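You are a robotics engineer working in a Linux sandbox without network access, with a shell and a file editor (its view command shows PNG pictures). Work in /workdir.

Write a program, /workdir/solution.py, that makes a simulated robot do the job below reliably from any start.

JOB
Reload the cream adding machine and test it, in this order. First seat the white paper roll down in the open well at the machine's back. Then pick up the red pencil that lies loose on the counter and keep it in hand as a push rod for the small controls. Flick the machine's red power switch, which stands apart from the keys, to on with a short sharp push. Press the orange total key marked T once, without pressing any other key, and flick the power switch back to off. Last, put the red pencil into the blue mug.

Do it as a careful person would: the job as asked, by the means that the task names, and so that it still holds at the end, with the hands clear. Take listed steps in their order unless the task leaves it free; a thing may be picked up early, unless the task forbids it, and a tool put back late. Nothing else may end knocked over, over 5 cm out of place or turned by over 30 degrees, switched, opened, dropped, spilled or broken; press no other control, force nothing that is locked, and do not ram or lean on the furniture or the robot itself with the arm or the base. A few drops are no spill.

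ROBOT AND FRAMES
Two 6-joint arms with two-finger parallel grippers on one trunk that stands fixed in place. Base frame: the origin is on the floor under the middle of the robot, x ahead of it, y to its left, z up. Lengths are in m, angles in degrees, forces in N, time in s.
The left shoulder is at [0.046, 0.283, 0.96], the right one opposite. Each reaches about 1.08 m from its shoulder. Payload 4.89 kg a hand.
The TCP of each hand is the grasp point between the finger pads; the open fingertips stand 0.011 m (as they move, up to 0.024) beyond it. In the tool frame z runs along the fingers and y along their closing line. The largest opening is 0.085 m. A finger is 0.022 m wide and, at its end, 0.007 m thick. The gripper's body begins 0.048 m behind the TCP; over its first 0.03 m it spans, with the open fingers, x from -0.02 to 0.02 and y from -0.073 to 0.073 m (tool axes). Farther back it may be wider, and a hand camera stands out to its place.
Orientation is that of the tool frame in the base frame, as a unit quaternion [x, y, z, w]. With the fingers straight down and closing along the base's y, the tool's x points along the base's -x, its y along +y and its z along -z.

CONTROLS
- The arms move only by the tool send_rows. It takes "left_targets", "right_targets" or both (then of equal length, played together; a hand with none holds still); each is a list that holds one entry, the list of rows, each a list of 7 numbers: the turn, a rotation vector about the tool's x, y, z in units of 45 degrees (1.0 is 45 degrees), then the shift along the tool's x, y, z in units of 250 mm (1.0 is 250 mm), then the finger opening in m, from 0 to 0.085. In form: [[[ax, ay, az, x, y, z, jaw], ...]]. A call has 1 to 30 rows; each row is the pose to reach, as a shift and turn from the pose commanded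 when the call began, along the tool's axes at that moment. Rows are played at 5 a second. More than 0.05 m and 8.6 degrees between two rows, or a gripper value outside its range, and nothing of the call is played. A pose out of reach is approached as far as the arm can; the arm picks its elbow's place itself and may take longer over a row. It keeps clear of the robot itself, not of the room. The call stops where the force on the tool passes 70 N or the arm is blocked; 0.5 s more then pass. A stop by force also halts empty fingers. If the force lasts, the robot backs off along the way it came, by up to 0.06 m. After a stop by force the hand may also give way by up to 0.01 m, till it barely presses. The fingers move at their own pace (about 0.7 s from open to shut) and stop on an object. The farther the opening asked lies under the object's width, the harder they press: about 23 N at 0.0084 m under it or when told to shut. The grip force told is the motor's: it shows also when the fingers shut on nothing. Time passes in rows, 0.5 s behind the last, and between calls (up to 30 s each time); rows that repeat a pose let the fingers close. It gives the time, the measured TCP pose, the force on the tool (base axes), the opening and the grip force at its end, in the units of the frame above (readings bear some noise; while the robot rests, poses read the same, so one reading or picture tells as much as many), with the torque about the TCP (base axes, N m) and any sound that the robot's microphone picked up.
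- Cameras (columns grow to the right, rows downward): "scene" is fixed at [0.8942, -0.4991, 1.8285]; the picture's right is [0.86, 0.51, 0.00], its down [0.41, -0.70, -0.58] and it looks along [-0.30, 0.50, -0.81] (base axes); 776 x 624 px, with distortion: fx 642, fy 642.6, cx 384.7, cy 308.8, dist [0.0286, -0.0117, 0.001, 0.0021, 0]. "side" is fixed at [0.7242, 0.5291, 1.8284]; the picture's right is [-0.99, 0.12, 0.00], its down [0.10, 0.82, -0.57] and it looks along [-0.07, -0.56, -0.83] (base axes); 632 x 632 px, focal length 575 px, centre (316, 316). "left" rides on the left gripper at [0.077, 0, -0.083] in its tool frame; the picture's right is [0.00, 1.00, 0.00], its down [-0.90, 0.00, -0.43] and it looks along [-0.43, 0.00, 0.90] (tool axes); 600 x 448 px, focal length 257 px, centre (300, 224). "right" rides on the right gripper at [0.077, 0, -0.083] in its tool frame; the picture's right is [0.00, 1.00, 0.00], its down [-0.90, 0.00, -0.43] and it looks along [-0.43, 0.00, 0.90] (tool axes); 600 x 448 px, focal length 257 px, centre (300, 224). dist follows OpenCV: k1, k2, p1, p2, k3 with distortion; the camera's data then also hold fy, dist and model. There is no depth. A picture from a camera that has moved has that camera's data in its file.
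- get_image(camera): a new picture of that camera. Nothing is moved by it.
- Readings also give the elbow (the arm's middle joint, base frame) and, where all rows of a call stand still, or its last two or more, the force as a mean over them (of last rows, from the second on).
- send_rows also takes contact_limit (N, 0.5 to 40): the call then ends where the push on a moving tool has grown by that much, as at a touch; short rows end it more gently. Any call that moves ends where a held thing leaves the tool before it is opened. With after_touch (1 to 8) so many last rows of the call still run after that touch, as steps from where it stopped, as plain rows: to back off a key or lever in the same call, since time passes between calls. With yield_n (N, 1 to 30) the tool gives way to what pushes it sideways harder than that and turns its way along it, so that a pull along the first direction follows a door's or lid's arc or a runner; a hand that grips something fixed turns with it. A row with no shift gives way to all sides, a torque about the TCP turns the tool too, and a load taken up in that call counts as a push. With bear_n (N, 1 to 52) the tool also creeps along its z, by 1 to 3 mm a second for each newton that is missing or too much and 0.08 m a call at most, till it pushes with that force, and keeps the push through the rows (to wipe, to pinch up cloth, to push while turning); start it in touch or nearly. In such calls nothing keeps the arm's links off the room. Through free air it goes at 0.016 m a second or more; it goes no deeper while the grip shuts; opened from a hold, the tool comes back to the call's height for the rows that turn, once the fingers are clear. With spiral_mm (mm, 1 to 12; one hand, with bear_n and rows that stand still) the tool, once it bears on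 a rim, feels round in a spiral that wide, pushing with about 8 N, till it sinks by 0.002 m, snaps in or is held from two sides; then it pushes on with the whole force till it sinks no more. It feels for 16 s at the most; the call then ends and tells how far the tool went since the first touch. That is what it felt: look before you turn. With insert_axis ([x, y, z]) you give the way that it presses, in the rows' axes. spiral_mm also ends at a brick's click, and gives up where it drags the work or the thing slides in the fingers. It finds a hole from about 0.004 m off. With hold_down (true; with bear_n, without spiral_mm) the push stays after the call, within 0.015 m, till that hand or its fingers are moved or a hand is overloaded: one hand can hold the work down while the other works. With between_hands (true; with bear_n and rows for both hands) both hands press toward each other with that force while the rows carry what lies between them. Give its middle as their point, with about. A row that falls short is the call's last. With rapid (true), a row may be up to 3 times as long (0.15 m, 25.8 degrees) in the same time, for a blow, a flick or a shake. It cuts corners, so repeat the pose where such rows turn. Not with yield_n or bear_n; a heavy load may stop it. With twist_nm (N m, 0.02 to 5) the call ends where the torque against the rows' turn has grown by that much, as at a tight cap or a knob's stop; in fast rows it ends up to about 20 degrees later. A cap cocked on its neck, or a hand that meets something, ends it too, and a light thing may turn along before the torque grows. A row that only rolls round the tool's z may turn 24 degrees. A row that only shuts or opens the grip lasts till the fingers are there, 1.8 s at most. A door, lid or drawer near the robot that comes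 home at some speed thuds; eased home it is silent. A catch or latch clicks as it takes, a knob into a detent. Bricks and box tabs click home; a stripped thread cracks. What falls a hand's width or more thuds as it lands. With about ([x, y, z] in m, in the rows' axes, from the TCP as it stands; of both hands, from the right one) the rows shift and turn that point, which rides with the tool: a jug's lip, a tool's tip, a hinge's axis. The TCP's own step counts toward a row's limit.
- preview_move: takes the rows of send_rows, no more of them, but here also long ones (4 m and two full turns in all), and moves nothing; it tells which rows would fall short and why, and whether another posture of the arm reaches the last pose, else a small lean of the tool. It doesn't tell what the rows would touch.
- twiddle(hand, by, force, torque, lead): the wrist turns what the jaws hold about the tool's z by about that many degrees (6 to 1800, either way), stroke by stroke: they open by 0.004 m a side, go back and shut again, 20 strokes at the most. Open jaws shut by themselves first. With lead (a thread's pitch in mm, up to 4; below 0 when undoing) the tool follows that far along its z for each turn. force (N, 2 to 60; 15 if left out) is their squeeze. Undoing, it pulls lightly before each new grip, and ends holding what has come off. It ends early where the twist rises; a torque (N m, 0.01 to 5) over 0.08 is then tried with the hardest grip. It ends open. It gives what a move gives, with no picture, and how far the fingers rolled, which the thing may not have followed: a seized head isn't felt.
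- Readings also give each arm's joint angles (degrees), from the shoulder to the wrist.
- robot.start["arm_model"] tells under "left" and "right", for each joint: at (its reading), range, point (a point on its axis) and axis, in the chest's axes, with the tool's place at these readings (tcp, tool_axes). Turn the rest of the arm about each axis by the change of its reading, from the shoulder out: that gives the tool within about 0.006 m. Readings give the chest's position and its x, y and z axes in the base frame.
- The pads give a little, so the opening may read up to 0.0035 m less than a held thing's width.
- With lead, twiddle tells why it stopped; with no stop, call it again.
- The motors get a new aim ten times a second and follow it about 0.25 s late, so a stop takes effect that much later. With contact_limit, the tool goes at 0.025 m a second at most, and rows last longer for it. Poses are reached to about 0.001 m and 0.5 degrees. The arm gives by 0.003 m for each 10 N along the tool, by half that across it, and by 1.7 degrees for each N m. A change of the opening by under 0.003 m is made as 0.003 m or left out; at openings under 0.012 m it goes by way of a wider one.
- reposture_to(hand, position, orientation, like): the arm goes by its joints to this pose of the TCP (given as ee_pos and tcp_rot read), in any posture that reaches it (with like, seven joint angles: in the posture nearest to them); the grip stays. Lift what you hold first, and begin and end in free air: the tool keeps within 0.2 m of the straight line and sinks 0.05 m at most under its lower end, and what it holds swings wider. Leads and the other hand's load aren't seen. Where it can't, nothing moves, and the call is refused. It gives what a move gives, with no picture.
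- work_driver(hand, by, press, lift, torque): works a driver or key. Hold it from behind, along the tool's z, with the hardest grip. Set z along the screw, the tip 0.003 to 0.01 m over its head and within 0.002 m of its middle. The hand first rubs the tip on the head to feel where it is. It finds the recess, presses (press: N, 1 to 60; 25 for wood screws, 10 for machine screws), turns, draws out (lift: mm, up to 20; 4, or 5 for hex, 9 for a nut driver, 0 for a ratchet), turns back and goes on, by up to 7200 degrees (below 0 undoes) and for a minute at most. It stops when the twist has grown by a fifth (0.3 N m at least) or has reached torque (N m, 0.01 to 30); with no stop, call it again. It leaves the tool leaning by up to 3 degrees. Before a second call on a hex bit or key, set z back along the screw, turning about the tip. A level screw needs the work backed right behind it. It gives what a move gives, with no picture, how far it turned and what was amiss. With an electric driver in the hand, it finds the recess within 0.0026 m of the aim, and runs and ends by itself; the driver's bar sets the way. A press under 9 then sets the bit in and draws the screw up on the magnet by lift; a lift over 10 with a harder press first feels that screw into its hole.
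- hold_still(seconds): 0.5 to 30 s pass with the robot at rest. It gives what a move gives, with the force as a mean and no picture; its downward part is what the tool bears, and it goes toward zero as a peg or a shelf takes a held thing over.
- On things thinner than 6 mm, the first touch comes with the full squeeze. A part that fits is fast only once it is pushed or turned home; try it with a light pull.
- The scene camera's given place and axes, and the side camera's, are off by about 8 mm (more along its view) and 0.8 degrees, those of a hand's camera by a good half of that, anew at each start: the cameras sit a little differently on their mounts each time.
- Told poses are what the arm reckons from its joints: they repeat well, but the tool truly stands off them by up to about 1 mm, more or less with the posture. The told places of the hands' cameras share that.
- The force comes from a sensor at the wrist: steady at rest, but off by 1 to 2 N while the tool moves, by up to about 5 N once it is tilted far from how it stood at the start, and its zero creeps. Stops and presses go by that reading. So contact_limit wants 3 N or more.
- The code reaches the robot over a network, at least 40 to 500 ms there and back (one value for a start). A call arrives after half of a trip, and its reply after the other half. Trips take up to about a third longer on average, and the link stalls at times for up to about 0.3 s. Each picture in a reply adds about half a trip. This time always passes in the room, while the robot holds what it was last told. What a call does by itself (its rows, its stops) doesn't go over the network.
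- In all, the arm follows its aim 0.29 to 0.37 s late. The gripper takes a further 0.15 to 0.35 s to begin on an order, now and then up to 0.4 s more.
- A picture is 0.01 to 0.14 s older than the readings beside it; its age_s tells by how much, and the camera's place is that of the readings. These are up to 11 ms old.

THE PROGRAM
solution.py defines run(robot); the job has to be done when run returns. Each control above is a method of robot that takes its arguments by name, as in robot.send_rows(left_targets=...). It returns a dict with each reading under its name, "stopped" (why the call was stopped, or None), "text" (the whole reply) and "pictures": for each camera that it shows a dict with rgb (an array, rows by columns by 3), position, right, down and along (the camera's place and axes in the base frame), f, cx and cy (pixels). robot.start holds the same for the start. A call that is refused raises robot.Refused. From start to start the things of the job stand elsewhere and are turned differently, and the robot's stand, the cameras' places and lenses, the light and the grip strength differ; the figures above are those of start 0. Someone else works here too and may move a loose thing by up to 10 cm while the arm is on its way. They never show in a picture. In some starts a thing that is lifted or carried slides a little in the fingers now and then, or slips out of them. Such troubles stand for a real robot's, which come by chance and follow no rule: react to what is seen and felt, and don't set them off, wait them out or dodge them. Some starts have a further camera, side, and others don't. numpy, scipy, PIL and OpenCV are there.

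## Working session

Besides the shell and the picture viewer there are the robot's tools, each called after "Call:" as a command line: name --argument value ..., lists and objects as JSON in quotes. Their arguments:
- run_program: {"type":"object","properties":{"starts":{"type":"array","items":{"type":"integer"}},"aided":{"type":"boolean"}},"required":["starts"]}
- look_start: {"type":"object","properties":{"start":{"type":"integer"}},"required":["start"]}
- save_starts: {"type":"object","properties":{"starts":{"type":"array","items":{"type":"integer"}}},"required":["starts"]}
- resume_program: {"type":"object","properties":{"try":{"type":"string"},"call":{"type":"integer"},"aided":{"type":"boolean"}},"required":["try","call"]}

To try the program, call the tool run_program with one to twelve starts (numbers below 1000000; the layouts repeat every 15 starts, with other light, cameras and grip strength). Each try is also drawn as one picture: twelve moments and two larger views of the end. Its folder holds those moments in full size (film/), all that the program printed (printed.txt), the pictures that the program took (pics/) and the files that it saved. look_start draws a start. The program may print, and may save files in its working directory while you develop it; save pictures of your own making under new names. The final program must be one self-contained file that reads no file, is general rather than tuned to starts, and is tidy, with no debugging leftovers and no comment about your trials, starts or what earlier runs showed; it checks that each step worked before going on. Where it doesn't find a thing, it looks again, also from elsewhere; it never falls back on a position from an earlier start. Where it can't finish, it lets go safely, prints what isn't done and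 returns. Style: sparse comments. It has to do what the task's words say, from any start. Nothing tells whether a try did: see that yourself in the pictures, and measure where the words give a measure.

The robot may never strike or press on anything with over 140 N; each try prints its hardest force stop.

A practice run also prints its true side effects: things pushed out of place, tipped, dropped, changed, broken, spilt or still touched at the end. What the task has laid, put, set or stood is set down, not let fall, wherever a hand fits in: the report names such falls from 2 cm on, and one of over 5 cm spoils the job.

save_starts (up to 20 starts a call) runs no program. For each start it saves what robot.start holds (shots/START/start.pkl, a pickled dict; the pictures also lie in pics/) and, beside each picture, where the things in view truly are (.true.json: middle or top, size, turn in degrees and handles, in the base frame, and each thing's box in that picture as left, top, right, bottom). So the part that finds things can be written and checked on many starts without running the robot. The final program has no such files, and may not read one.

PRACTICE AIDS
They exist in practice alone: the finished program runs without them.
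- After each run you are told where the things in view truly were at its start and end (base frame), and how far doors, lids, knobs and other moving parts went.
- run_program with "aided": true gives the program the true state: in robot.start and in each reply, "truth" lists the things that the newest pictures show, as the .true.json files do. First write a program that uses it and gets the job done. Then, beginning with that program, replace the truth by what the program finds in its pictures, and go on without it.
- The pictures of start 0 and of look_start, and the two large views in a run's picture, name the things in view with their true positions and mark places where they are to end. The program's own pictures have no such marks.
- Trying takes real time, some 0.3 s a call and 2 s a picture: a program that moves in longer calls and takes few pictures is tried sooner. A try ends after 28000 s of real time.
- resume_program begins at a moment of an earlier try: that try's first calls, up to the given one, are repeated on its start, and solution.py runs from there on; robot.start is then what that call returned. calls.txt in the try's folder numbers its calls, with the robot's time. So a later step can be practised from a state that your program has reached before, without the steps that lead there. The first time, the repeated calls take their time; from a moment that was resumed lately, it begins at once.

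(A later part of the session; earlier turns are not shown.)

View /workdir/pics/z.png

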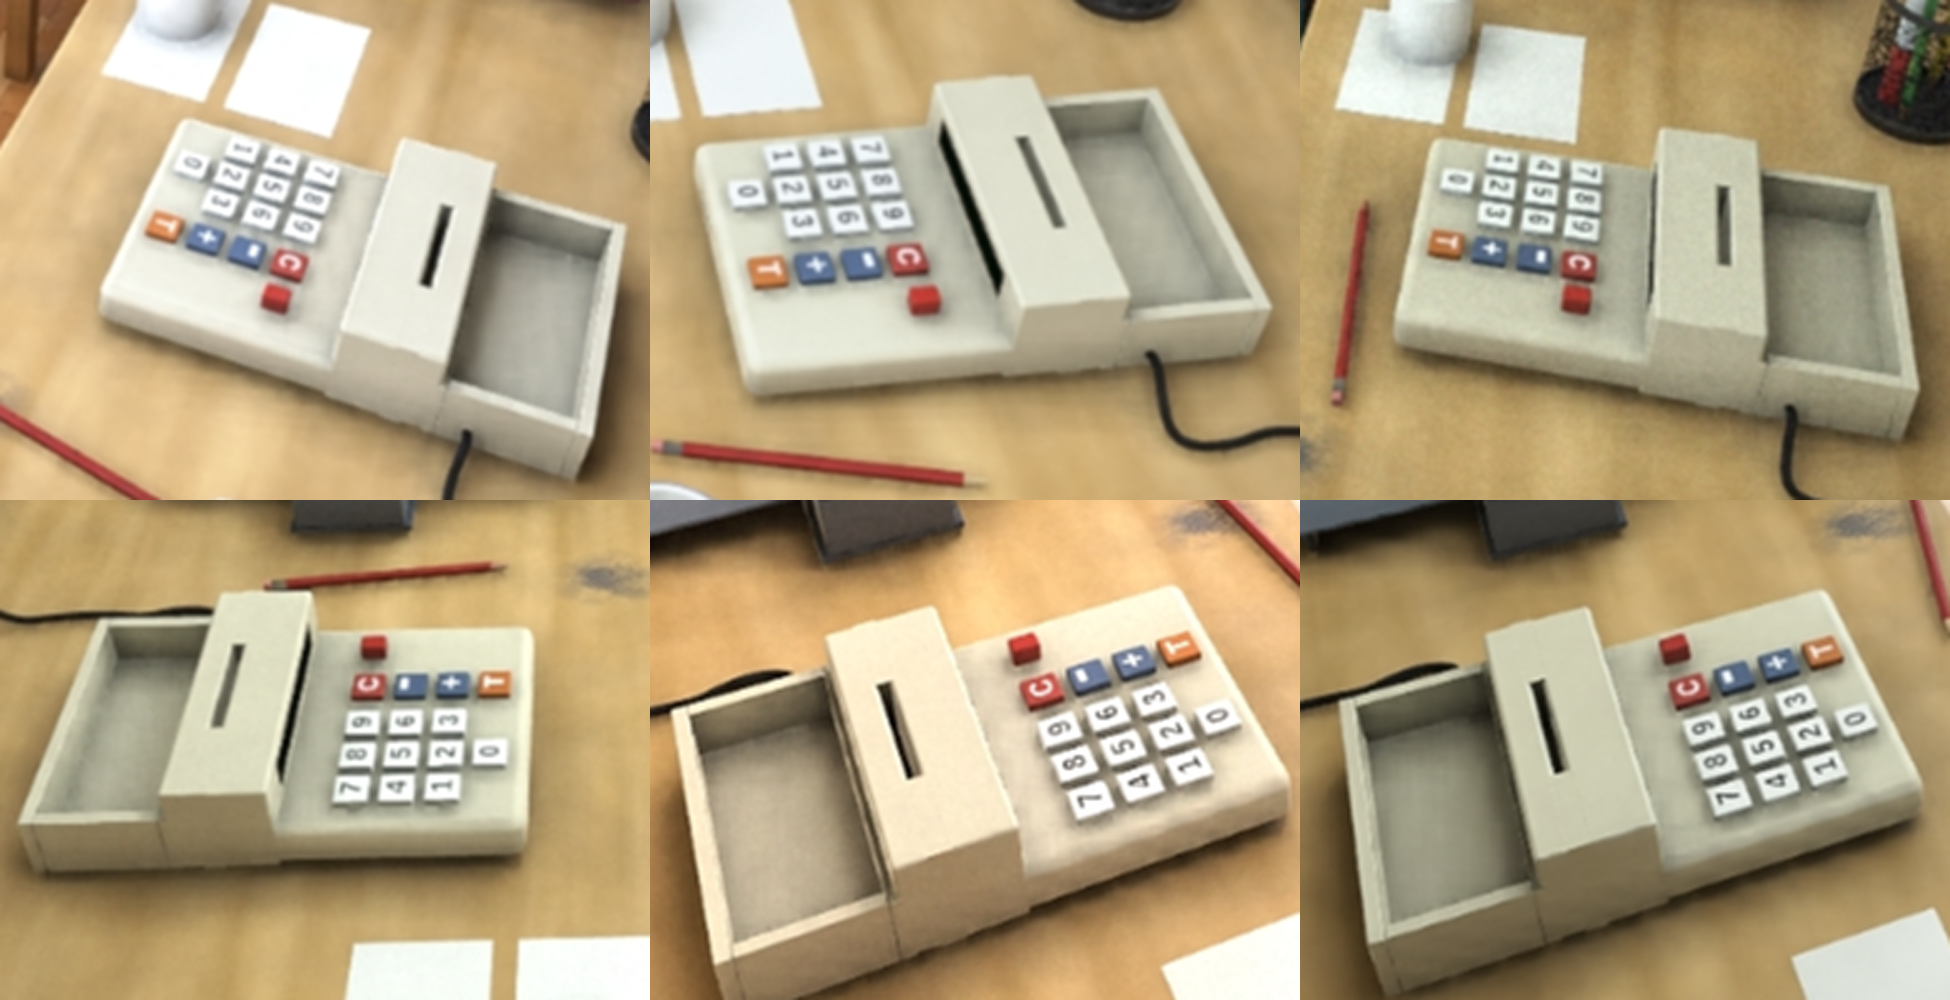

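```bash
mkdir -p /workdir/dev && cd /workdir/dev && cat > kin.py <<'E'
import numpy as np
from scipy.spatial.transform import Rotation as Rot

def unit(v):
    v = np.asarray(v, float)
    return v / np.linalg.norm(v)

def rot(axis, angle):
    x, y, z = axis
    k = np.array([[0, -z, y], [z, 0, -x], [-y, x, 0]])
    return np.eye(3) + np.sin(angle) * k + (1 - np.cos(angle)) * (k @ k)

def tool(yaw=0.0, tilt=0.0, roll=0.0):
    """Fingers down, leaned by tilt toward the heading yaw, then rolled about the fingers (degrees)."""
    y, t, r = np.radians([yaw, tilt, roll])
    return rot((0, 0, 1), y) @ rot((0, 1, 0), np.pi - t) @ rot((0, 0, 1), r)

class Chain:
    def __init__(self, model, chest, axes):
        A = np.array(axes, float).T
        self.use = [i for i, (lo, hi) in enumerate(model["range"]) if hi > lo]
        self.q0 = np.radians(model["at"])[self.use]
        self.lim = np.radians(model["range"])[self.use]
        self.pts = np.array(model["point"])[self.use] @ A.T + chest
        self.axs = np.array([unit(A @ model["axis"][i]) for i in self.use])
        self.p0 = A @ model["tcp"] + chest
        self.R0 = Rot.from_matrix(A @ np.array(model["tool_axes"]).T).as_matrix()

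    def fk(self, q):
        R, t = np.eye(3), np.zeros(3)
        pts, axs = [], []
        for c, a, d in zip(self.pts, self.axs, q - self.q0):
            pts.append(R @ c + t)
            axs.append(R @ a)
            Q = rot(a, d)
            R, t = R @ Q, t + R @ (c - Q @ c)
        return R @ self.p0 + t, R @ self.R0, np.array(pts), np.array(axs)

    def ik(self, p, R, q):
        q = np.array(q, float)
        for _ in range(60):
            p1, R1, pts, axs = self.fk(q)
            e = np.r_[p - p1, 0.3 * Rot.from_matrix(R @ R1.T).as_rotvec()]
            if np.linalg.norm(e) < 2e-4:
                q[-1] = (q[-1] + np.pi) % (2 * np.pi) - np.pi
                return q
            J = np.vstack([np.cross(axs, p1 - pts).T, 0.3 * axs.T])
            dq = np.linalg.solve(J.T @ J + 1e-4 * np.eye(len(q)), J.T @ e)
            q += dq * min(1.0, 0.5 / np.abs(dq).max())
            q[2] = np.clip(q[2], *self.lim[2])
        return None
E
cat > t1.py <<'E'
from kin import *
import pickle
np.set_printoptions(precision=1,suppress=True)
d=pickle.load(open('../shots/0/start.pkl','rb'))
C={h:Chain(d['arm_model'][h],np.array(d['chest position']),d['chest axes']) for h in('left','right')}
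def t(h,p,*a):
    q=C[h].ik(np.array(p),tool(*a),C[h].q0)
    print(h,p,a,None if q is None else np.degrees(q))
for tl in (25,30,35,40,45,50):
    for z in (0.935,1.02):
        t('left',[1.008,0.12,z],0,tl,180)
for tl in (35,45):
    t('left',[0.75,0.35,0.92],0,tl,180)
    t('left',[0.68,0.32,0.92],0,tl,180)
    t('left',[0.75,0.35,0.92],25,tl,180)
    t('left',[0.75,0.35,0.92],-25,tl,180)
for h in C:
    t(h,[0.92,-0.05,0.90],0,0,0)
    t(h,[0.92,-0.05,0.90],0,10,0)
    t(h,[0.83,-0.05,0.90],0,0,0)
    t(h,[0.74,0.17,0.90],0,0,0)
    t(h,[0.89,0.114,0.96],0,45,0)
    t(h,[0.89,0.064,0.96],0,60,0)
    t(h,[0.68,-0.32,1.0],0,60,180)
    t(h,[0.72,-0.13,1.0],0,60,180)
E
python3 t1.py
```

```text
left [1.008, 0.12, 0.935] (0, 25, 180) [  10.9   72.4   14.1  111.1   94.6 -170.1]
left [1.008, 0.12, 1.02] (0, 25, 180) None
left [1.008, 0.12, 0.935] (0, 30, 180) [  11.2   67.1   27.3  123.9   95.6 -170.3]
left [1.008, 0.12, 1.02] (0, 30, 180) [  11.2   68.7   11.6  109.8   95.6 -170.3]
left [1.008, 0.12, 0.935] (0, 35, 180) [  11.4   64.5   35.2  134.2   96.5 -170.6]
left [1.008, 0.12, 1.02] (0, 35, 180) [  11.4   62.8   26.1  123.3   96.5 -170.6]
left [1.008, 0.12, 0.935] (0, 40, 180) [  11.6   63.1   40.9  143.5   97.5 -171. ]
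left [1.008, 0.12, 1.02] (0, 40, 180) [  11.6   60.1   34.2  133.8   97.5 -171. ]
left [1.008, 0.12, 0.935] (0, 45, 180) [  11.9   62.5   45.2  152.2   98.4 -171.5]
left [1.008, 0.12, 1.02] (0, 45, 180) [  11.9   58.7   40.1  143.1   98.4 -171.5]
left [1.008, 0.12, 0.935] (0, 50, 180) [  12.1   62.6   48.4  160.4   99.2 -172.2]
left [1.008, 0.12, 1.02] (0, 50, 180) [  12.1   58.1   44.5  151.9   99.2 -172.2]
left [0.75, 0.35, 0.92] (0, 35, 180) [ -6.7  25.7 110.2 170.7  86.2 174.5]
left [0.68, 0.32, 0.92] (0, 35, 180) [ -4.1  19.1 120.9 175.   87.7 176.7]
left [0.75, 0.35, 0.92] (25, 35, 180) [  -0.5   27.5  106.4  166.5  103.7 -159.6]
left [0.75, 0.35, 0.92] (-25, 35, 180) [-12.6  25.2 109.3 163.5  69.5 147.8]
left [0.75, 0.35, 0.92] (0, 45, 180) [ -7.1  28.1 115.1 188.   85.  174.9]
left [0.68, 0.32, 0.92] (0, 45, 180) [ -4.4  22.3 125.7 192.9  86.9 176.9]
left [0.75, 0.35, 0.92] (25, 45, 180) [   0.9   30.2  110.4  182.6  108.  -161. ]
left [0.75, 0.35, 0.92] (-25, 45, 180) [-14.8  27.3 114.3 179.1  63.1 149.5]
left [0.92, -0.05, 0.9] (0, 0, 0) None
left [0.92, -0.05, 0.9] (0, 10, 0) None
left [0.83, -0.05, 0.9] (0, 0, 0) [22.9 71.4 11.8 83.2 90.  22.9]
left [0.74, 0.17, 0.9] (0, 0, 0) [  9.5  36.6  77.3 113.9  90.    9.5]
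left [0.89, 0.114, 0.96] (0, 45, 0) [ 14.3  45.4  74.6 164.2 100.   10.2]
left [0.89, 0.064, 0.96] (0, 60, 0) [ 19.1  51.4  74.3 184.3 106.4   9.8]
left [0.68, -0.32, 1.0] (0, 60, 180) [  51.9   65.2   38.2  150.2  132.9 -147.5]
left [0.72, -0.13, 1.0] (0, 60, 180) [  39.8   46.5   76.2  175.7  123.7 -157.4]
right [0.92, -0.05, 0.9] (0, 0, 0) None
right [0.92, -0.05, 0.9] (0, 10, 0) [15.8 69.1 19.4 98.1 92.7 15.5]
right [0.83, -0.05, 0.9] (0, 0, 0) [16.6 56.6 40.9 97.6 90.  16.6]
right [0.74, 0.17, 0.9] (0, 0, 0) [32.4 70.2 14.1 84.4 90.  32.4]
right [0.89, 0.114, 0.96] (0, 45, 0) [ 29.9  63.2  39.5 143.6 110.7  22.2]
right [0.89, 0.064, 0.96] (0, 60, 0) [ 28.2  60.2  56.  173.1 114.1  15. ]
right [0.68, -0.32, 1.0] (0, 60, 180) [ -4.8  18.6 128.2 206.7  85.9 177.6]
right [0.72, -0.13, 1.0] (0, 60, 180) [  18.3   29.3  109.4  197.5  105.8 -170.6]
```

```bash
cd /workdir/dev && cat > base0.py <<'E'
import pickle
class Bot:
    def __init__(self, robot):
        self.robot = robot
        s = robot.start
        self.s = dict(s)
        self.chain = {}
        self.jaw = {h: s[h + "_gripper_width"] for h in ("left", "right")}
        if 'arm_model' in s:
            for h in ("left", "right"):
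                self.chain[h] = Chain(s["arm_model"][h], np.array(s["chest position"]), s["chest axes"])
        self.log = []
    def take(self, r):
        self.s.update({k: v for k, v in r.items() if k != 'pictures'})
        return r
    def pose(self, h):
        return np.array(self.s[h + "_ee_pos"]), Rot.from_quat(self.s[h + "_tcp_rot"]).as_matrix()
    def q(self, h):
        return np.radians(self.s[h + "_joint angles"])[self.chain[h].use]
    def play(self, h, path, **kw):
        r = None
        while path:
            part, path = path[:30], path[30:]
            p0, R0 = self.pose(h)
            rows = []
            for p, R, j in part:
                rows.append([*(Rot.from_matrix(R0.T @ R).as_rotvec() / (np.pi / 4)), *(R0.T @ (p - p0) / 0.25), j])
            rows = [[float(v) for v in row] for row in rows]
            r = self.take(self.robot.send_rows(**{h + "_targets": [rows]}, **kw))
            self.jaw[h] = part[-1][2]
            if r["stopped"]:
                break
        return r
    def line(self, h, p, R=None, jaw=None, step=0.04, turn=7.5, **kw):
        p0, R0 = self.pose(h)
        R = R0 if R is None else R
        jaw = self.jaw[h] if jaw is None else jaw
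        p = np.array(p, float)
        ch = self.chain[h]
        q0 = self.q(h)
        w = Rot.from_matrix(R0.T @ R).as_rotvec()
        if np.linalg.norm(w) > 1.0:
            q1 = ch.ik(p, R, q0)
            print('q1', np.degrees(q1).round(1))
            Ra, Rb = ch.fk(q0)[1], ch.fk(q1)[1]
            f = lambda s: ch.fk(q0 + s * (q1 - q0))[1]
            ang = sum(np.linalg.norm(Rot.from_matrix(f(i / 20).T @ f((i + 1) / 20)).as_rotvec()) for i in range(20)) * 1.15
        else:
            f = lambda s: R0 @ Rot.from_rotvec(w * s).as_matrix()
            ang = np.linalg.norm(w)
        n = max(1, int(np.ceil(max(np.linalg.norm(p - p0) / step, np.degrees(ang) / turn))))
        path = [(p0 + (p - p0) * i / n, f(i / n) if i < n else R, jaw) for i in range(1, n + 1)]
        return self.play(h, path, **kw)
    def grip(self, h, jaw, n=5):
        p, R = self.pose(h)
        return self.play(h, [(p, R, jaw)] * n)
    def shot(self, cam, tag=''):
        r = self.take(self.robot.get_image(camera=cam))
        pic = r['pictures'][cam]
        self.log.append(dict(cam=cam, tag=tag, pic=pic, s={k: v for k, v in self.s.items() if k not in('pictures','arm_model')}))
        return pic
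    def dump(self):
        pickle.dump(self.log, open('log.pkl', 'wb'))
E
cat > e1.py <<'E'
def run(robot):
    b = Bot(robot)
    T = {t['name']: t for t in robot.start['truth']}
    k = np.array(T['adding machine total key']['centre'])
    r = b.line('left', [0.55, 0.25, 1.2], tool(0, 45, 0))
    print(r['text']); print(r.keys(), r['pictures'].keys())
    r = b.line('left', [0.62, 0.25, 1.3], tool(0, 100, 0))
    b.shot('left', 'wall')
    r = b.line('left', [0.62, 0.05, 1.2], tool(0, 100, 0))
    b.shot('left', 'wall')
    for d, yaw, tilt in [((0.05, 0.02, 0.17), 0, 0), ((0.08, 0.0, 0.08), 0, 0), ((0.06, -0.02, 0.07), 0, 35), ((0.06, 0.0, 0.08), -50, 10), ((0.06, 0.0, 0.08), 60, 0), ((0.02, 0.0, 0.15), 0, 20)]:
        r = b.line('left', k + d, tool(yaw, tilt, 0))
        print(r['stopped'], b.pose('left')[0] - k - d, np.degrees(b.q('left')))
        b.shot('left', 'mach')
    w = np.array(T['adding machine roll well']['top'])
    r = b.line('left', k + (0.05, 0, 0.2), tool(0, 35, 180))
    print(r['text'])
    b.shot('left', 'mach')
    r = b.line('left', w + (-0.02, 0, 0.15), tool(0, 35, 180))
    print(r['text'])
    b.shot('left', 'well')
    b.shot('scene', 'well')
    b.shot('side', 'well')
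    b.dump()
E
cat kin.py base0.py e1.py > ../solution.py
```

```text
(no output)
```

Call:
run_program --starts '[0]' --aided true

```text
start 0: the program ran to its end; ended at 33 s after 23 calls; force stops 0; side effects: none; picture: runs/002_start0/film.png
truly, at the start (base frame, m): paper roll middle [0.681, 0.325, 0.909], turned -154.0 degrees; adding machine roll well top [0.958, 0.12, 0.896], turned -90.0 degrees; pencil middle [0.647, -0.013, 0.883], turned -81.0 degrees; adding machine switch middle [0.82, 0.064, 0.921], slid to 0.0 (shut 0.0, open 0.012); adding machine total key middle [0.742, 0.096, 0.917], slid to -0.0 (shut 0.0, open 0.003); mug middle [0.655, -0.322, 0.927], turned -172.0 degrees; adding machine zero key middle [0.742, 0.154, 0.917], slid to -0.0 (shut 0.0, open 0.003); blank card middle [0.685, 0.32, 0.88], turned -90.0 degrees; adding machine one key middle [0.768, 0.18, 0.917], slid to -0.0 (shut 0.0, open 0.003); adding machine two key middle [0.768, 0.154, 0.917], slid to -0.0 (shut 0.0, open 0.003); adding machine three key middle [0.768, 0.128, 0.917], slid to -0.0 (shut 0.0, open 0.003); adding machine four key middle [0.794, 0.18, 0.917], slid to -0.0 (shut 0.0, open 0.003); adding machine plus key middle [0.768, 0.096, 0.917], slid to -0.0 (shut 0.0, open 0.003); adding machine five key middle [0.794, 0.154, 0.917], slid to -0.0 (shut 0.0, open 0.003); adding machine six key middle [0.794, 0.128, 0.917], slid to -0.0 (shut 0.0, open 0.003); adding machine seven key middle [0.82, 0.18, 0.917], slid to -0.0 (shut 0.0, open 0.003)
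truly, at the end (base frame, m): paper roll middle [0.681, 0.325, 0.909], turned -154.0 degrees; adding machine roll well top [0.958, 0.12, 0.896], turned -90.0 degrees; pencil middle [0.647, -0.013, 0.883], turned -81.0 degrees; adding machine switch middle [0.82, 0.064, 0.921], slid to 0.0 (shut 0.0, open 0.012); adding machine total key middle [0.742, 0.096, 0.917], slid to -0.0 (shut 0.0, open 0.003); mug middle [0.655, -0.322, 0.927], turned -172.0 degrees; adding machine middle [0.86, 0.12, 0.913], turned -90.0 degrees; adding machine nine key middle [0.82, 0.128, 0.917], slid to -0.0 (shut 0.0, open 0.003); adding machine clear key middle [0.82, 0.096, 0.917], slid to -0.0 (shut 0.0, open 0.003); adding machine eight key middle [0.82, 0.154, 0.917], slid to -0.0 (shut 0.0, open 0.003); adding machine seven key middle [0.82, 0.18, 0.917], slid to -0.0 (shut 0.0, open 0.003); adding machine six key middle [0.794, 0.128, 0.917], slid to -0.0 (shut 0.0, open 0.003); adding machine minus key middle [0.794, 0.096, 0.917], slid to -0.0 (shut 0.0, open 0.003); adding machine five key middle [0.794, 0.154, 0.917], slid to -0.0 (shut 0.0, open 0.003); adding machine four key middle [0.794, 0.18, 0.917], slid to -0.0 (shut 0.0, open 0.003); adding machine three key middle [0.768, 0.128, 0.917], slid to -0.0 (shut 0.0, open 0.003)
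truly, parts that move: adding machine switch slides from 0 (shut) to 12 (open) mm: 0 at the start, 0 to 0 on the way, 0 at the end; adding machine total key slides from 0 (shut) to 3 (open) mm: -0 at the start, -0 to -0 on the way, -0 at the end; adding machine zero key slides from 0 (shut) to 3 (open) mm: -0 at the start, -0 to -0 on the way, -0 at the end; adding machine one key slides from 0 (shut) to 3 (open) mm: -0 at the start, -0 to -0 on the way, -0 at the end; adding machine two key slides from 0 (shut) to 3 (open) mm: -0 at the start, -0 to -0 on the way, -0 at the end; adding machine three key slides from 0 (shut) to 3 (open) mm: -0 at the start, -0 to -0 on the way, -0 at the end; adding machine four key slides from 0 (shut) to 3 (open) mm: -0 at the start, -0 to -0 on the way, -0 at the end; adding machine plus key slides from 0 (shut) to 3 (open) mm: -0 at the start, -0 to -0 on the way, -0 at the end
_ft_torque', 'left_gripper_width', 'left_grasp_force', 'left_joint angles', 'left_elbow', 'right_ee_pos', 'right_tcp_rot', 'right_contact_force', 'right_ft_torque', 'right_gripper_width', 'right_grasp_force', 'right_joint angles', 'right_elbow', "left joints allow a turn about the tool's z of", 'chest position', 'chest axes', 'truth', 'pictures']) dict_keys([])
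q1 [12.8 43.8 37.  80.8 90.  12.8]
None [0.0002 0.0012 0.0004] [12.7 44.  36.6 80.3 89.8 12.8]
None [-0.0004 -0.0005  0.0005] [13.8 49.9 39.3 89.2 90.2 13.9]
None [-0.0005  0.0004 -0.0005] [ 18.5  35.6  81.2 150.5 100.5  15.2]
None [ 0.0005 -0.0001 -0.0003] [ 12.3  40.5  58.6 106.8  84.1 -37.4]
q1 [14.1 46.2 46.  92.2 90.  74.1]
None [ 0.0002  0.0004 -0.0003] [13.9 46.2 45.9 92.1 89.6 74.3]
q1 [ 16.6  29.   71.4 119.5  95.6  15.6]
None [-0.0008 -0.0008  0.0005] [ 16.6  28.9  71.4 119.5  95.6  15.4]
q1 [  17.2   27.3   74.1  135.2   99.8 -165.8]
t: 29.9
left_ee_pos: [0.7929, 0.0961, 1.1169]
left_tcp_rot: [0.953, -0.002, 0.302, 0.0]
left_contact_force: [-0.8, -0.8, -0.4]
left_ft_torque: [0.06, -0.12, 0.05]
left_gripper_width: 0.085
left_grasp_force: 0.0
left_joint angles: [17.2, 27.4, 0.0, 74.0, 135.3, 99.8, -166.0]
left_elbow: [0.2448, 0.3551, 1.3371]
right_ee_pos: [0.4519, -0.1434, 1.2426]
right_tcp_rot: [0.0, 1.0, 0.0, 0.0]
right_contact_force: [-0.4, 0.2, 0.0]
right_ft_torque: [-0.03, -0.08, -0.02]
right_gripper_width: 0.085
right_grasp_force: 0.0
right_joint angles: [19.0, -2.5, 0.0, 77.7, 75.2, 90.0, 19.0]
right_elbow: [0.041, -0.4189, 1.3849]
left joints allow a turn about the tool's z of: [10.0, -340.0]
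chest position: [0.0, -0.0001, 0.9599]
chest axes: [[1.0, 0.0, 0.0], [0.0, 1.0, 0.0001], [0.0, -0.0001, 1.0]]
t: 32.0
left_ee_pos: [0.9374, 0.1217, 1.0462]
left_tcp_rot: [0.954, 0.003, 0.3, -0.001]
left_contact_force: [-0.5, -1.6, -0.4]
left_ft_torque: [0.17, -0.09, 0.12]
left_gripper_width: 0.085
left_grasp_force: 0.1
left_joint angles: [12.4, 47.9, 0.0, 50.5, 132.6, 97.3, -169.5]
left_elbow: [0.3661, 0.3461, 1.2451]
right_ee_pos: [0.4521, -0.1433, 1.2426]
right_tcp_rot: [0.0, 1.0, 0.0, 0.0]
right_contact_force: [-0.3, 0.7, -0.4]
right_ft_torque: [-0.09, -0.03, -0.02]
right_gripper_width: 0.085
right_grasp_force: 0.1
right_joint angles: [19.0, -2.5, 0.0, 77.7, 75.2, 90.0, 19.0]
right_elbow: [0.041, -0.4189, 1.3849]
left joints allow a turn about the tool's z of: [0.0, -340.0]
chest position: [0.0001, 0.0001, 0.9599]
chest axes: [[1.0, 0.0, -0.0001], [0.0, 1.0, -0.0001], [0.0001, 0.0001, 1.0]]
```

```bash
cd /workdir; ls -R runs/002_start0; cat runs/002_start0/calls.txt; head -40 runs/002_start0/printed.txt | cut -c1-300; cat > dev/mont.py <<'E'
import cv2,numpy as np,sys
def mont(files,out,cols=3,scale=1.0):
    ims=[cv2.imread(f) if isinstance(f,str) else f for f in files]
    H=max(i.shape[0] for i in ims);W=max(i.shape[1] for i in ims)
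    o=[]
    for f,i in zip(files,ims):
        c=np.zeros((H,W,3),np.uint8);c[:i.shape[0],:i.shape[1]]=i
        if isinstance(f,str): cv2.putText(c,f.split('/')[-1],(5,20),0,0.6,(0,255,0),2)
        o.append(c)
    while len(o)%cols:o.append(np.zeros((H,W,3),np.uint8))
    m=np.vstack([np.hstack(o[i:i+cols]) for i in range(0,len(o),cols)])
    if scale!=1:m=cv2.resize(m,None,fx=scale,fy=scale,interpolation=cv2.INTER_AREA if scale<1 else cv2.INTER_CUBIC)
    cv2.imwrite(out,m)
if __name__=='__main__':
    mont(sys.argv[3:],'/workdir/pics/m.png',int(sys.argv[1]),float(sys.argv[2]))
E
python3 dev/mont.py 3 1 $(ls runs/002_start0/pics/*left.png | grep -v 000_ | head -9)
```

```text
runs/002_start0:
calls.txt
film
film.png
log.pkl
pics
printed.txt
solution.py

runs/002_start0/film:
00_0s.png
01_6s.png
02_6s.png
03_12s.png
04_12s.png
05_21s.png
06_21s.png
07_30s.png
08_30s.png
09_32s.png
10_32s.png
11_33s.png

runs/002_start0/pics:
000_left.json
000_left.png
000_right.json
000_right.png
000_scene.json
000_scene.png
000_side.json
000_side.png
003_left.json
003_left.png
006_left.json
006_left.png
008_left.json
008_left.png
011_left.json
011_left.png
013_left.json
013_left.png
015_left.json
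015_left.png
018_left.json
018_left.png
020_left.json
020_left.png
023_left.json
023_left.png
025_left.json
025_left.png
026_scene.json
026_scene.png
027_side.json
027_side.png
1 1.9 s send_rows
2 4.4 s send_rows
3 4.5 s get_image
4 6.4 s send_rows
5 6.5 s get_image
6 10.6 s send_rows
7 10.7 s get_image
8 12.1 s send_rows
9 12.2 s get_image
10 13.9 s send_rows
11 14.0 s get_image
12 16.4 s send_rows
13 16.5 s get_image
14 20.6 s send_rows
15 20.7 s get_image
16 23.5 s send_rows
17 23.6 s get_image
18 29.9 s send_rows
19 30.1 s get_image
20 32.0 s send_rows
21 32.1 s get_image
22 32.3 s get_image
23 32.5 s get_image
t: 1.9
left_ee_pos: [0.5501, 0.2507, 1.2002]
left_tcp_rot: [0.0, 0.924, 0.001, 0.383]
left_contact_force: [-0.3, -1.7, -0.5]
left_ft_torque: [0.14, -0.06, 0.16]
left_gripper_width: 0.085
left_grasp_force: 0.0
left_joint angles: [6.2, -16.6, 0.0, 116.4, 144.5, 94.5, 4.3]
left_elbow: [-0.062, 0.426, 1.3671]
right_ee_pos: [0.4519, -0.1433, 1.2426]
right_tcp_rot: [0.0, 1.0, 0.0, 0.0]
right_contact_force: [-0.5, 0.3, -0.4]
right_ft_torque: [-0.04, -0.07, 0.01]
right_gripper_width: 0.085
right_grasp_force: 0.0
right_joint angles: [19.0, -2.5, 0.0, 77.7, 75.2, 90.0, 19.0]
right_elbow: [0.041, -0.419, 1.3849]
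left joints allow a turn about the tool's z of: [180.0, -170.0]
chest position: [0.0, 0.0, 0.9599]
chest axes: [[1.0, 0.0001, 0.0], [-0.0001, 1.0, 0.0], [0.0, 0.0, 1.0]]
dict_keys(['stopped', 'text', 't', 'left_ee_pos', 'left_tcp_rot', 'left_contact_force', 'left_ft_torque', 'left_gripper_width', 'left_grasp_force', 'left_joint angles', 'left_elbow', 'right_ee_pos', 'right_tcp_rot', 'right_contact_force', 'right_ft_torque', 'right_gripper_width', 'right_grasp_force'
q1 [12.8 43.8 37.  80.8 90.  12.8]
None [0.0002 0.0012 0.0004] [12.7 44.  36.6 80.3 89.8 12.8]
None [-0.0004 -0.0005  0.0005] [13.8 49.9 39.3 89.2 90.2 13.9]
None [-0.0005  0.0004 -0.0005] [ 18.5  35.6  81.2 150.5 100.5  15.2]
None [ 0.0005 -0.0001 -0.0003] [ 12.3  40.5  58.6 106.8  84.1 -37.4]
q1 [14.1 46.2 46.  92.2 90.  74.1]
None [ 0.0002  0.0004 -0.0003] [13.9 46.2 45.9 92.1 89.6 74.3]
q1 [ 16.6  29.   71.4 119.5  95.6  15.6]
None [-0.0008 -0.0008  0.0005] [ 16.6  28.9  71.4 119.5  95.6  15.4]
q1 [  17.2   27.3   74.1  135.2   99.8 -165.8]
t: 29.9
left_ee_pos: [0.7929, 0.0961, 1.1169]
left_tcp_rot: [0.953, -0.002, 0.302, 0.0]
left_contact_force: [-0.8, -0.8, -0.4]
left_ft_torque: [0.06, -0.12, 0.05]
left_gripper_width: 0.085
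left_grasp_force: 0.0
left_joint angles: [17.2, 27.4, 0.0, 74.0, 135.3, 99.8, -166.0]
left_elbow: [0.2448, 0.3551, 1.3371]
```

View /workdir/pics/m.png

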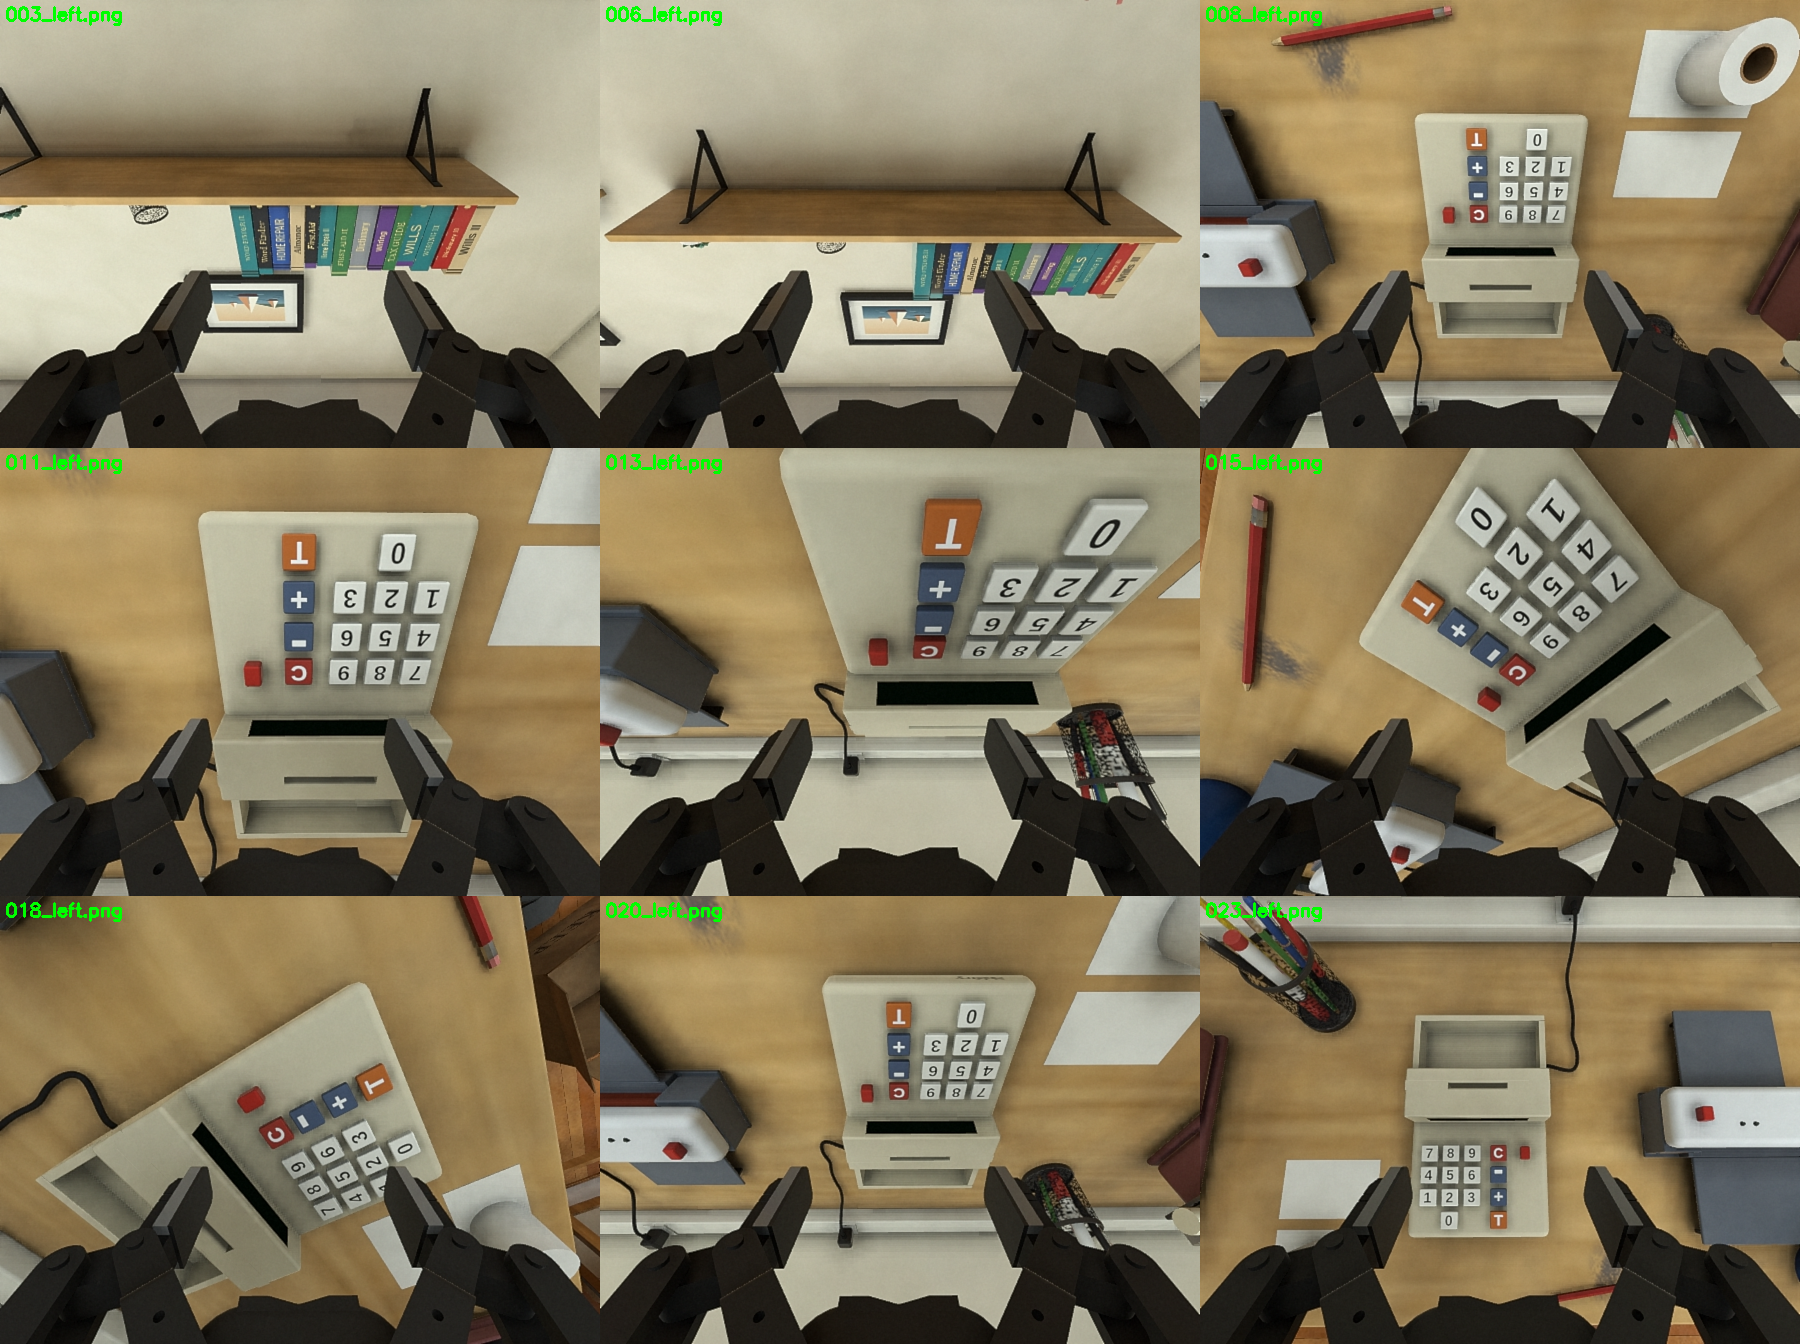

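```bash
cd /workdir/dev && cat > cam.py <<'E'
import cv2
import numpy as np
class View:
    def __init__(self, pic):
        self.rgb = np.ascontiguousarray(pic["rgb"])
        self.c = np.array(pic["position"], float)
        self.R = Rot.from_matrix(np.array([pic["right"], pic["down"], pic["along"]], float).T).as_matrix()
        self.K = np.array([[pic["f"], 0, pic["cx"]], [0, pic.get("fy") or pic["f"], pic["cy"]], [0, 0, 1.0]])
        self.dist = np.array(pic["dist"], float) if pic.get("dist") is not None else np.zeros(5)
    def project(self, P):
        X = (np.asarray(P, float) - self.c) @ self.R
        z = np.maximum(X[..., 2], 1e-3)
        x, y = X[..., 0] / z, X[..., 1] / z
        k1, k2, p1, p2, k3 = self.dist
        r2 = np.minimum(x * x + y * y, 3)
        g = 1 + r2 * (k1 + r2 * (k2 + r2 * k3))
        u = x * g + 2 * p1 * x * y + p2 * (r2 + 2 * x * x)
        v = y * g + p1 * (r2 + 2 * y * y) + 2 * p2 * x * y
        return np.stack([u * self.K[0, 0] + self.K[0, 2], v * self.K[1, 1] + self.K[1, 2]], -1)
    def rays(self, uv):
        uv = np.asarray(uv, float)
        n = cv2.undistortPoints(uv.reshape(-1, 1, 2), self.K, self.dist).reshape(-1, 2)
        return (np.c_[n, np.ones(len(n))] @ self.R.T).reshape(*uv.shape[:-1], 3)
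    def hit(self, uv, z):
        d = self.rays(uv)
        return self.c + d * ((z - self.c[2]) / d[..., 2])[..., None]
    def ortho(self, x0, x1, y0, y1, z, res):
        X, Y = np.meshgrid(np.arange(x0, x1, res), np.arange(y0, y1, res), indexing='ij')
        uv = self.project(np.stack([X, Y, np.full_like(X, z)], -1)).astype(np.float32)
        return cv2.remap(self.rgb, uv[..., 0], uv[..., 1], cv2.INTER_CUBIC)
E
cat > t2.py <<'E'
exec(open('kin.py').read()); exec(open('cam.py').read())
import pickle
from mont import mont
L=pickle.load(open('../runs/002_start0/log.pkl','rb'))
ims=[]
for l in L:
    if l['tag']=='mach' or (l['tag']=='well' and l['cam']=='left'):
        v=View(l['pic'])
        im=v.ortho(0.72,0.84,0.04,0.2,0.920,0.00025)[::-1,::-1,::-1].copy()
        for kx in (0.742,0.768,0.794,0.82):
            for ky in (0.064,0.096,0.128,0.154,0.18):
                cv2.drawMarker(im,(int((0.2-ky)/0.00025),int((0.84-kx)/0.00025)),(0,255,0),0,8)
        ims.append(im)
mont(ims,'../pics/m.png',3,1)
for s in range(20):
    d=pickle.load(open(f'../shots/{s}/start.pkl','rb'))
    print(s,{c:(p['rgb'].shape[:2],p['f'],p.get('model')) for c,p in d['pictures'].items()})
E
python3 t2.py
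```

```text
0 {'scene': ((624, 776), 642.0, 'radial'), 'right': ((448, 600), 256.9, None), 'left': ((448, 600), 256.9, None), 'side': ((632, 632), 575.2, None)}
1 {'scene': ((624, 776), 658.7, 'radial'), 'right': ((448, 600), 256.9, None), 'left': ((448, 600), 256.9, None), 'side': ((632, 632), 719.9, None)}
2 {'scene': ((624, 776), 644.2, 'radial'), 'right': ((448, 600), 256.9, None), 'left': ((448, 600), 256.9, None), 'side': ((632, 632), 868.2, None)}
3 {'scene': ((624, 776), 586.8, 'radial'), 'right': ((448, 600), 256.9, None), 'left': ((448, 600), 256.9, None), 'side': ((632, 632), 842.2, None)}
4 {'scene': ((624, 776), 705.2, 'radial'), 'right': ((448, 600), 256.9, None), 'left': ((448, 600), 256.9, None), 'side': ((632, 632), 868.2, None)}
5 {'scene': ((624, 776), 674.8, 'radial'), 'right': ((448, 600), 256.9, None), 'left': ((448, 600), 256.9, None), 'side': ((632, 632), 822.0, None)}
6 {'scene': ((624, 776), 557.9, 'radial'), 'right': ((448, 600), 256.9, None), 'left': ((448, 600), 256.9, None), 'side': ((632, 632), 627.1, None)}
7 {'scene': ((624, 776), 611.1, 'radial'), 'right': ((448, 600), 256.9, None), 'left': ((448, 600), 256.9, None), 'side': ((632, 632), 550.5, None)}
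8 {'scene': ((624, 776), 831.5, 'radial'), 'right': ((448, 600), 256.9, None), 'left': ((448, 600), 256.9, None), 'side': ((632, 632), 565.0, None)}
9 {'scene': ((624, 776), 618.1, 'radial'), 'right': ((448, 600), 256.9, None), 'left': ((448, 600), 256.9, None), 'side': ((632, 632), 576.6, None)}
10 {'scene': ((624, 776), 643.4, 'radial'), 'right': ((448, 600), 256.9, None), 'left': ((448, 600), 256.9, None), 'side': ((632, 632), 592.4, None)}
11 {'scene': ((624, 776), 606.0, 'radial'), 'right': ((448, 600), 256.9, None), 'left': ((448, 600), 256.9, None), 'side': ((632, 632), 581.2, None)}
12 {'scene': ((624, 776), 637.5, 'radial'), 'right': ((448, 600), 256.9, None), 'left': ((448, 600), 256.9, None), 'side': ((632, 632), 868.2, None)}
13 {'scene': ((624, 776), 727.8, 'radial'), 'right': ((448, 600), 256.9, None), 'left': ((448, 600), 256.9, None), 'side': ((632, 632), 690.3, None)}
14 {'scene': ((624, 776), 586.7, 'radial'), 'right': ((448, 600), 256.9, None), 'left': ((448, 600), 256.9, None), 'side': ((632, 632), 603.9, None)}
15 {'scene': ((624, 776), 647.2, 'radial'), 'right': ((448, 600), 256.9, None), 'left': ((448, 600), 256.9, None), 'side': ((632, 632), 609.8, None)}
16 {'scene': ((624, 776), 595.3, 'radial'), 'right': ((448, 600), 256.9, None), 'left': ((448, 600), 256.9, None), 'side': ((632, 632), 554.6, None)}
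17 {'scene': ((624, 776), 646.1, 'radial'), 'right': ((448, 600), 256.9, None), 'left': ((448, 600), 256.9, None), 'side': ((632, 632), 582.8, None)}
18 {'scene': ((624, 776), 617.3, 'radial'), 'right': ((448, 600), 256.9, None), 'left': ((448, 600), 256.9, None), 'side': ((632, 632), 614.8, None)}
19 {'scene': ((624, 776), 665.4, 'radial'), 'right': ((448, 600), 256.9, None), 'left': ((448, 600), 256.9, None), 'side': ((632, 632), 576.8, None)}
```

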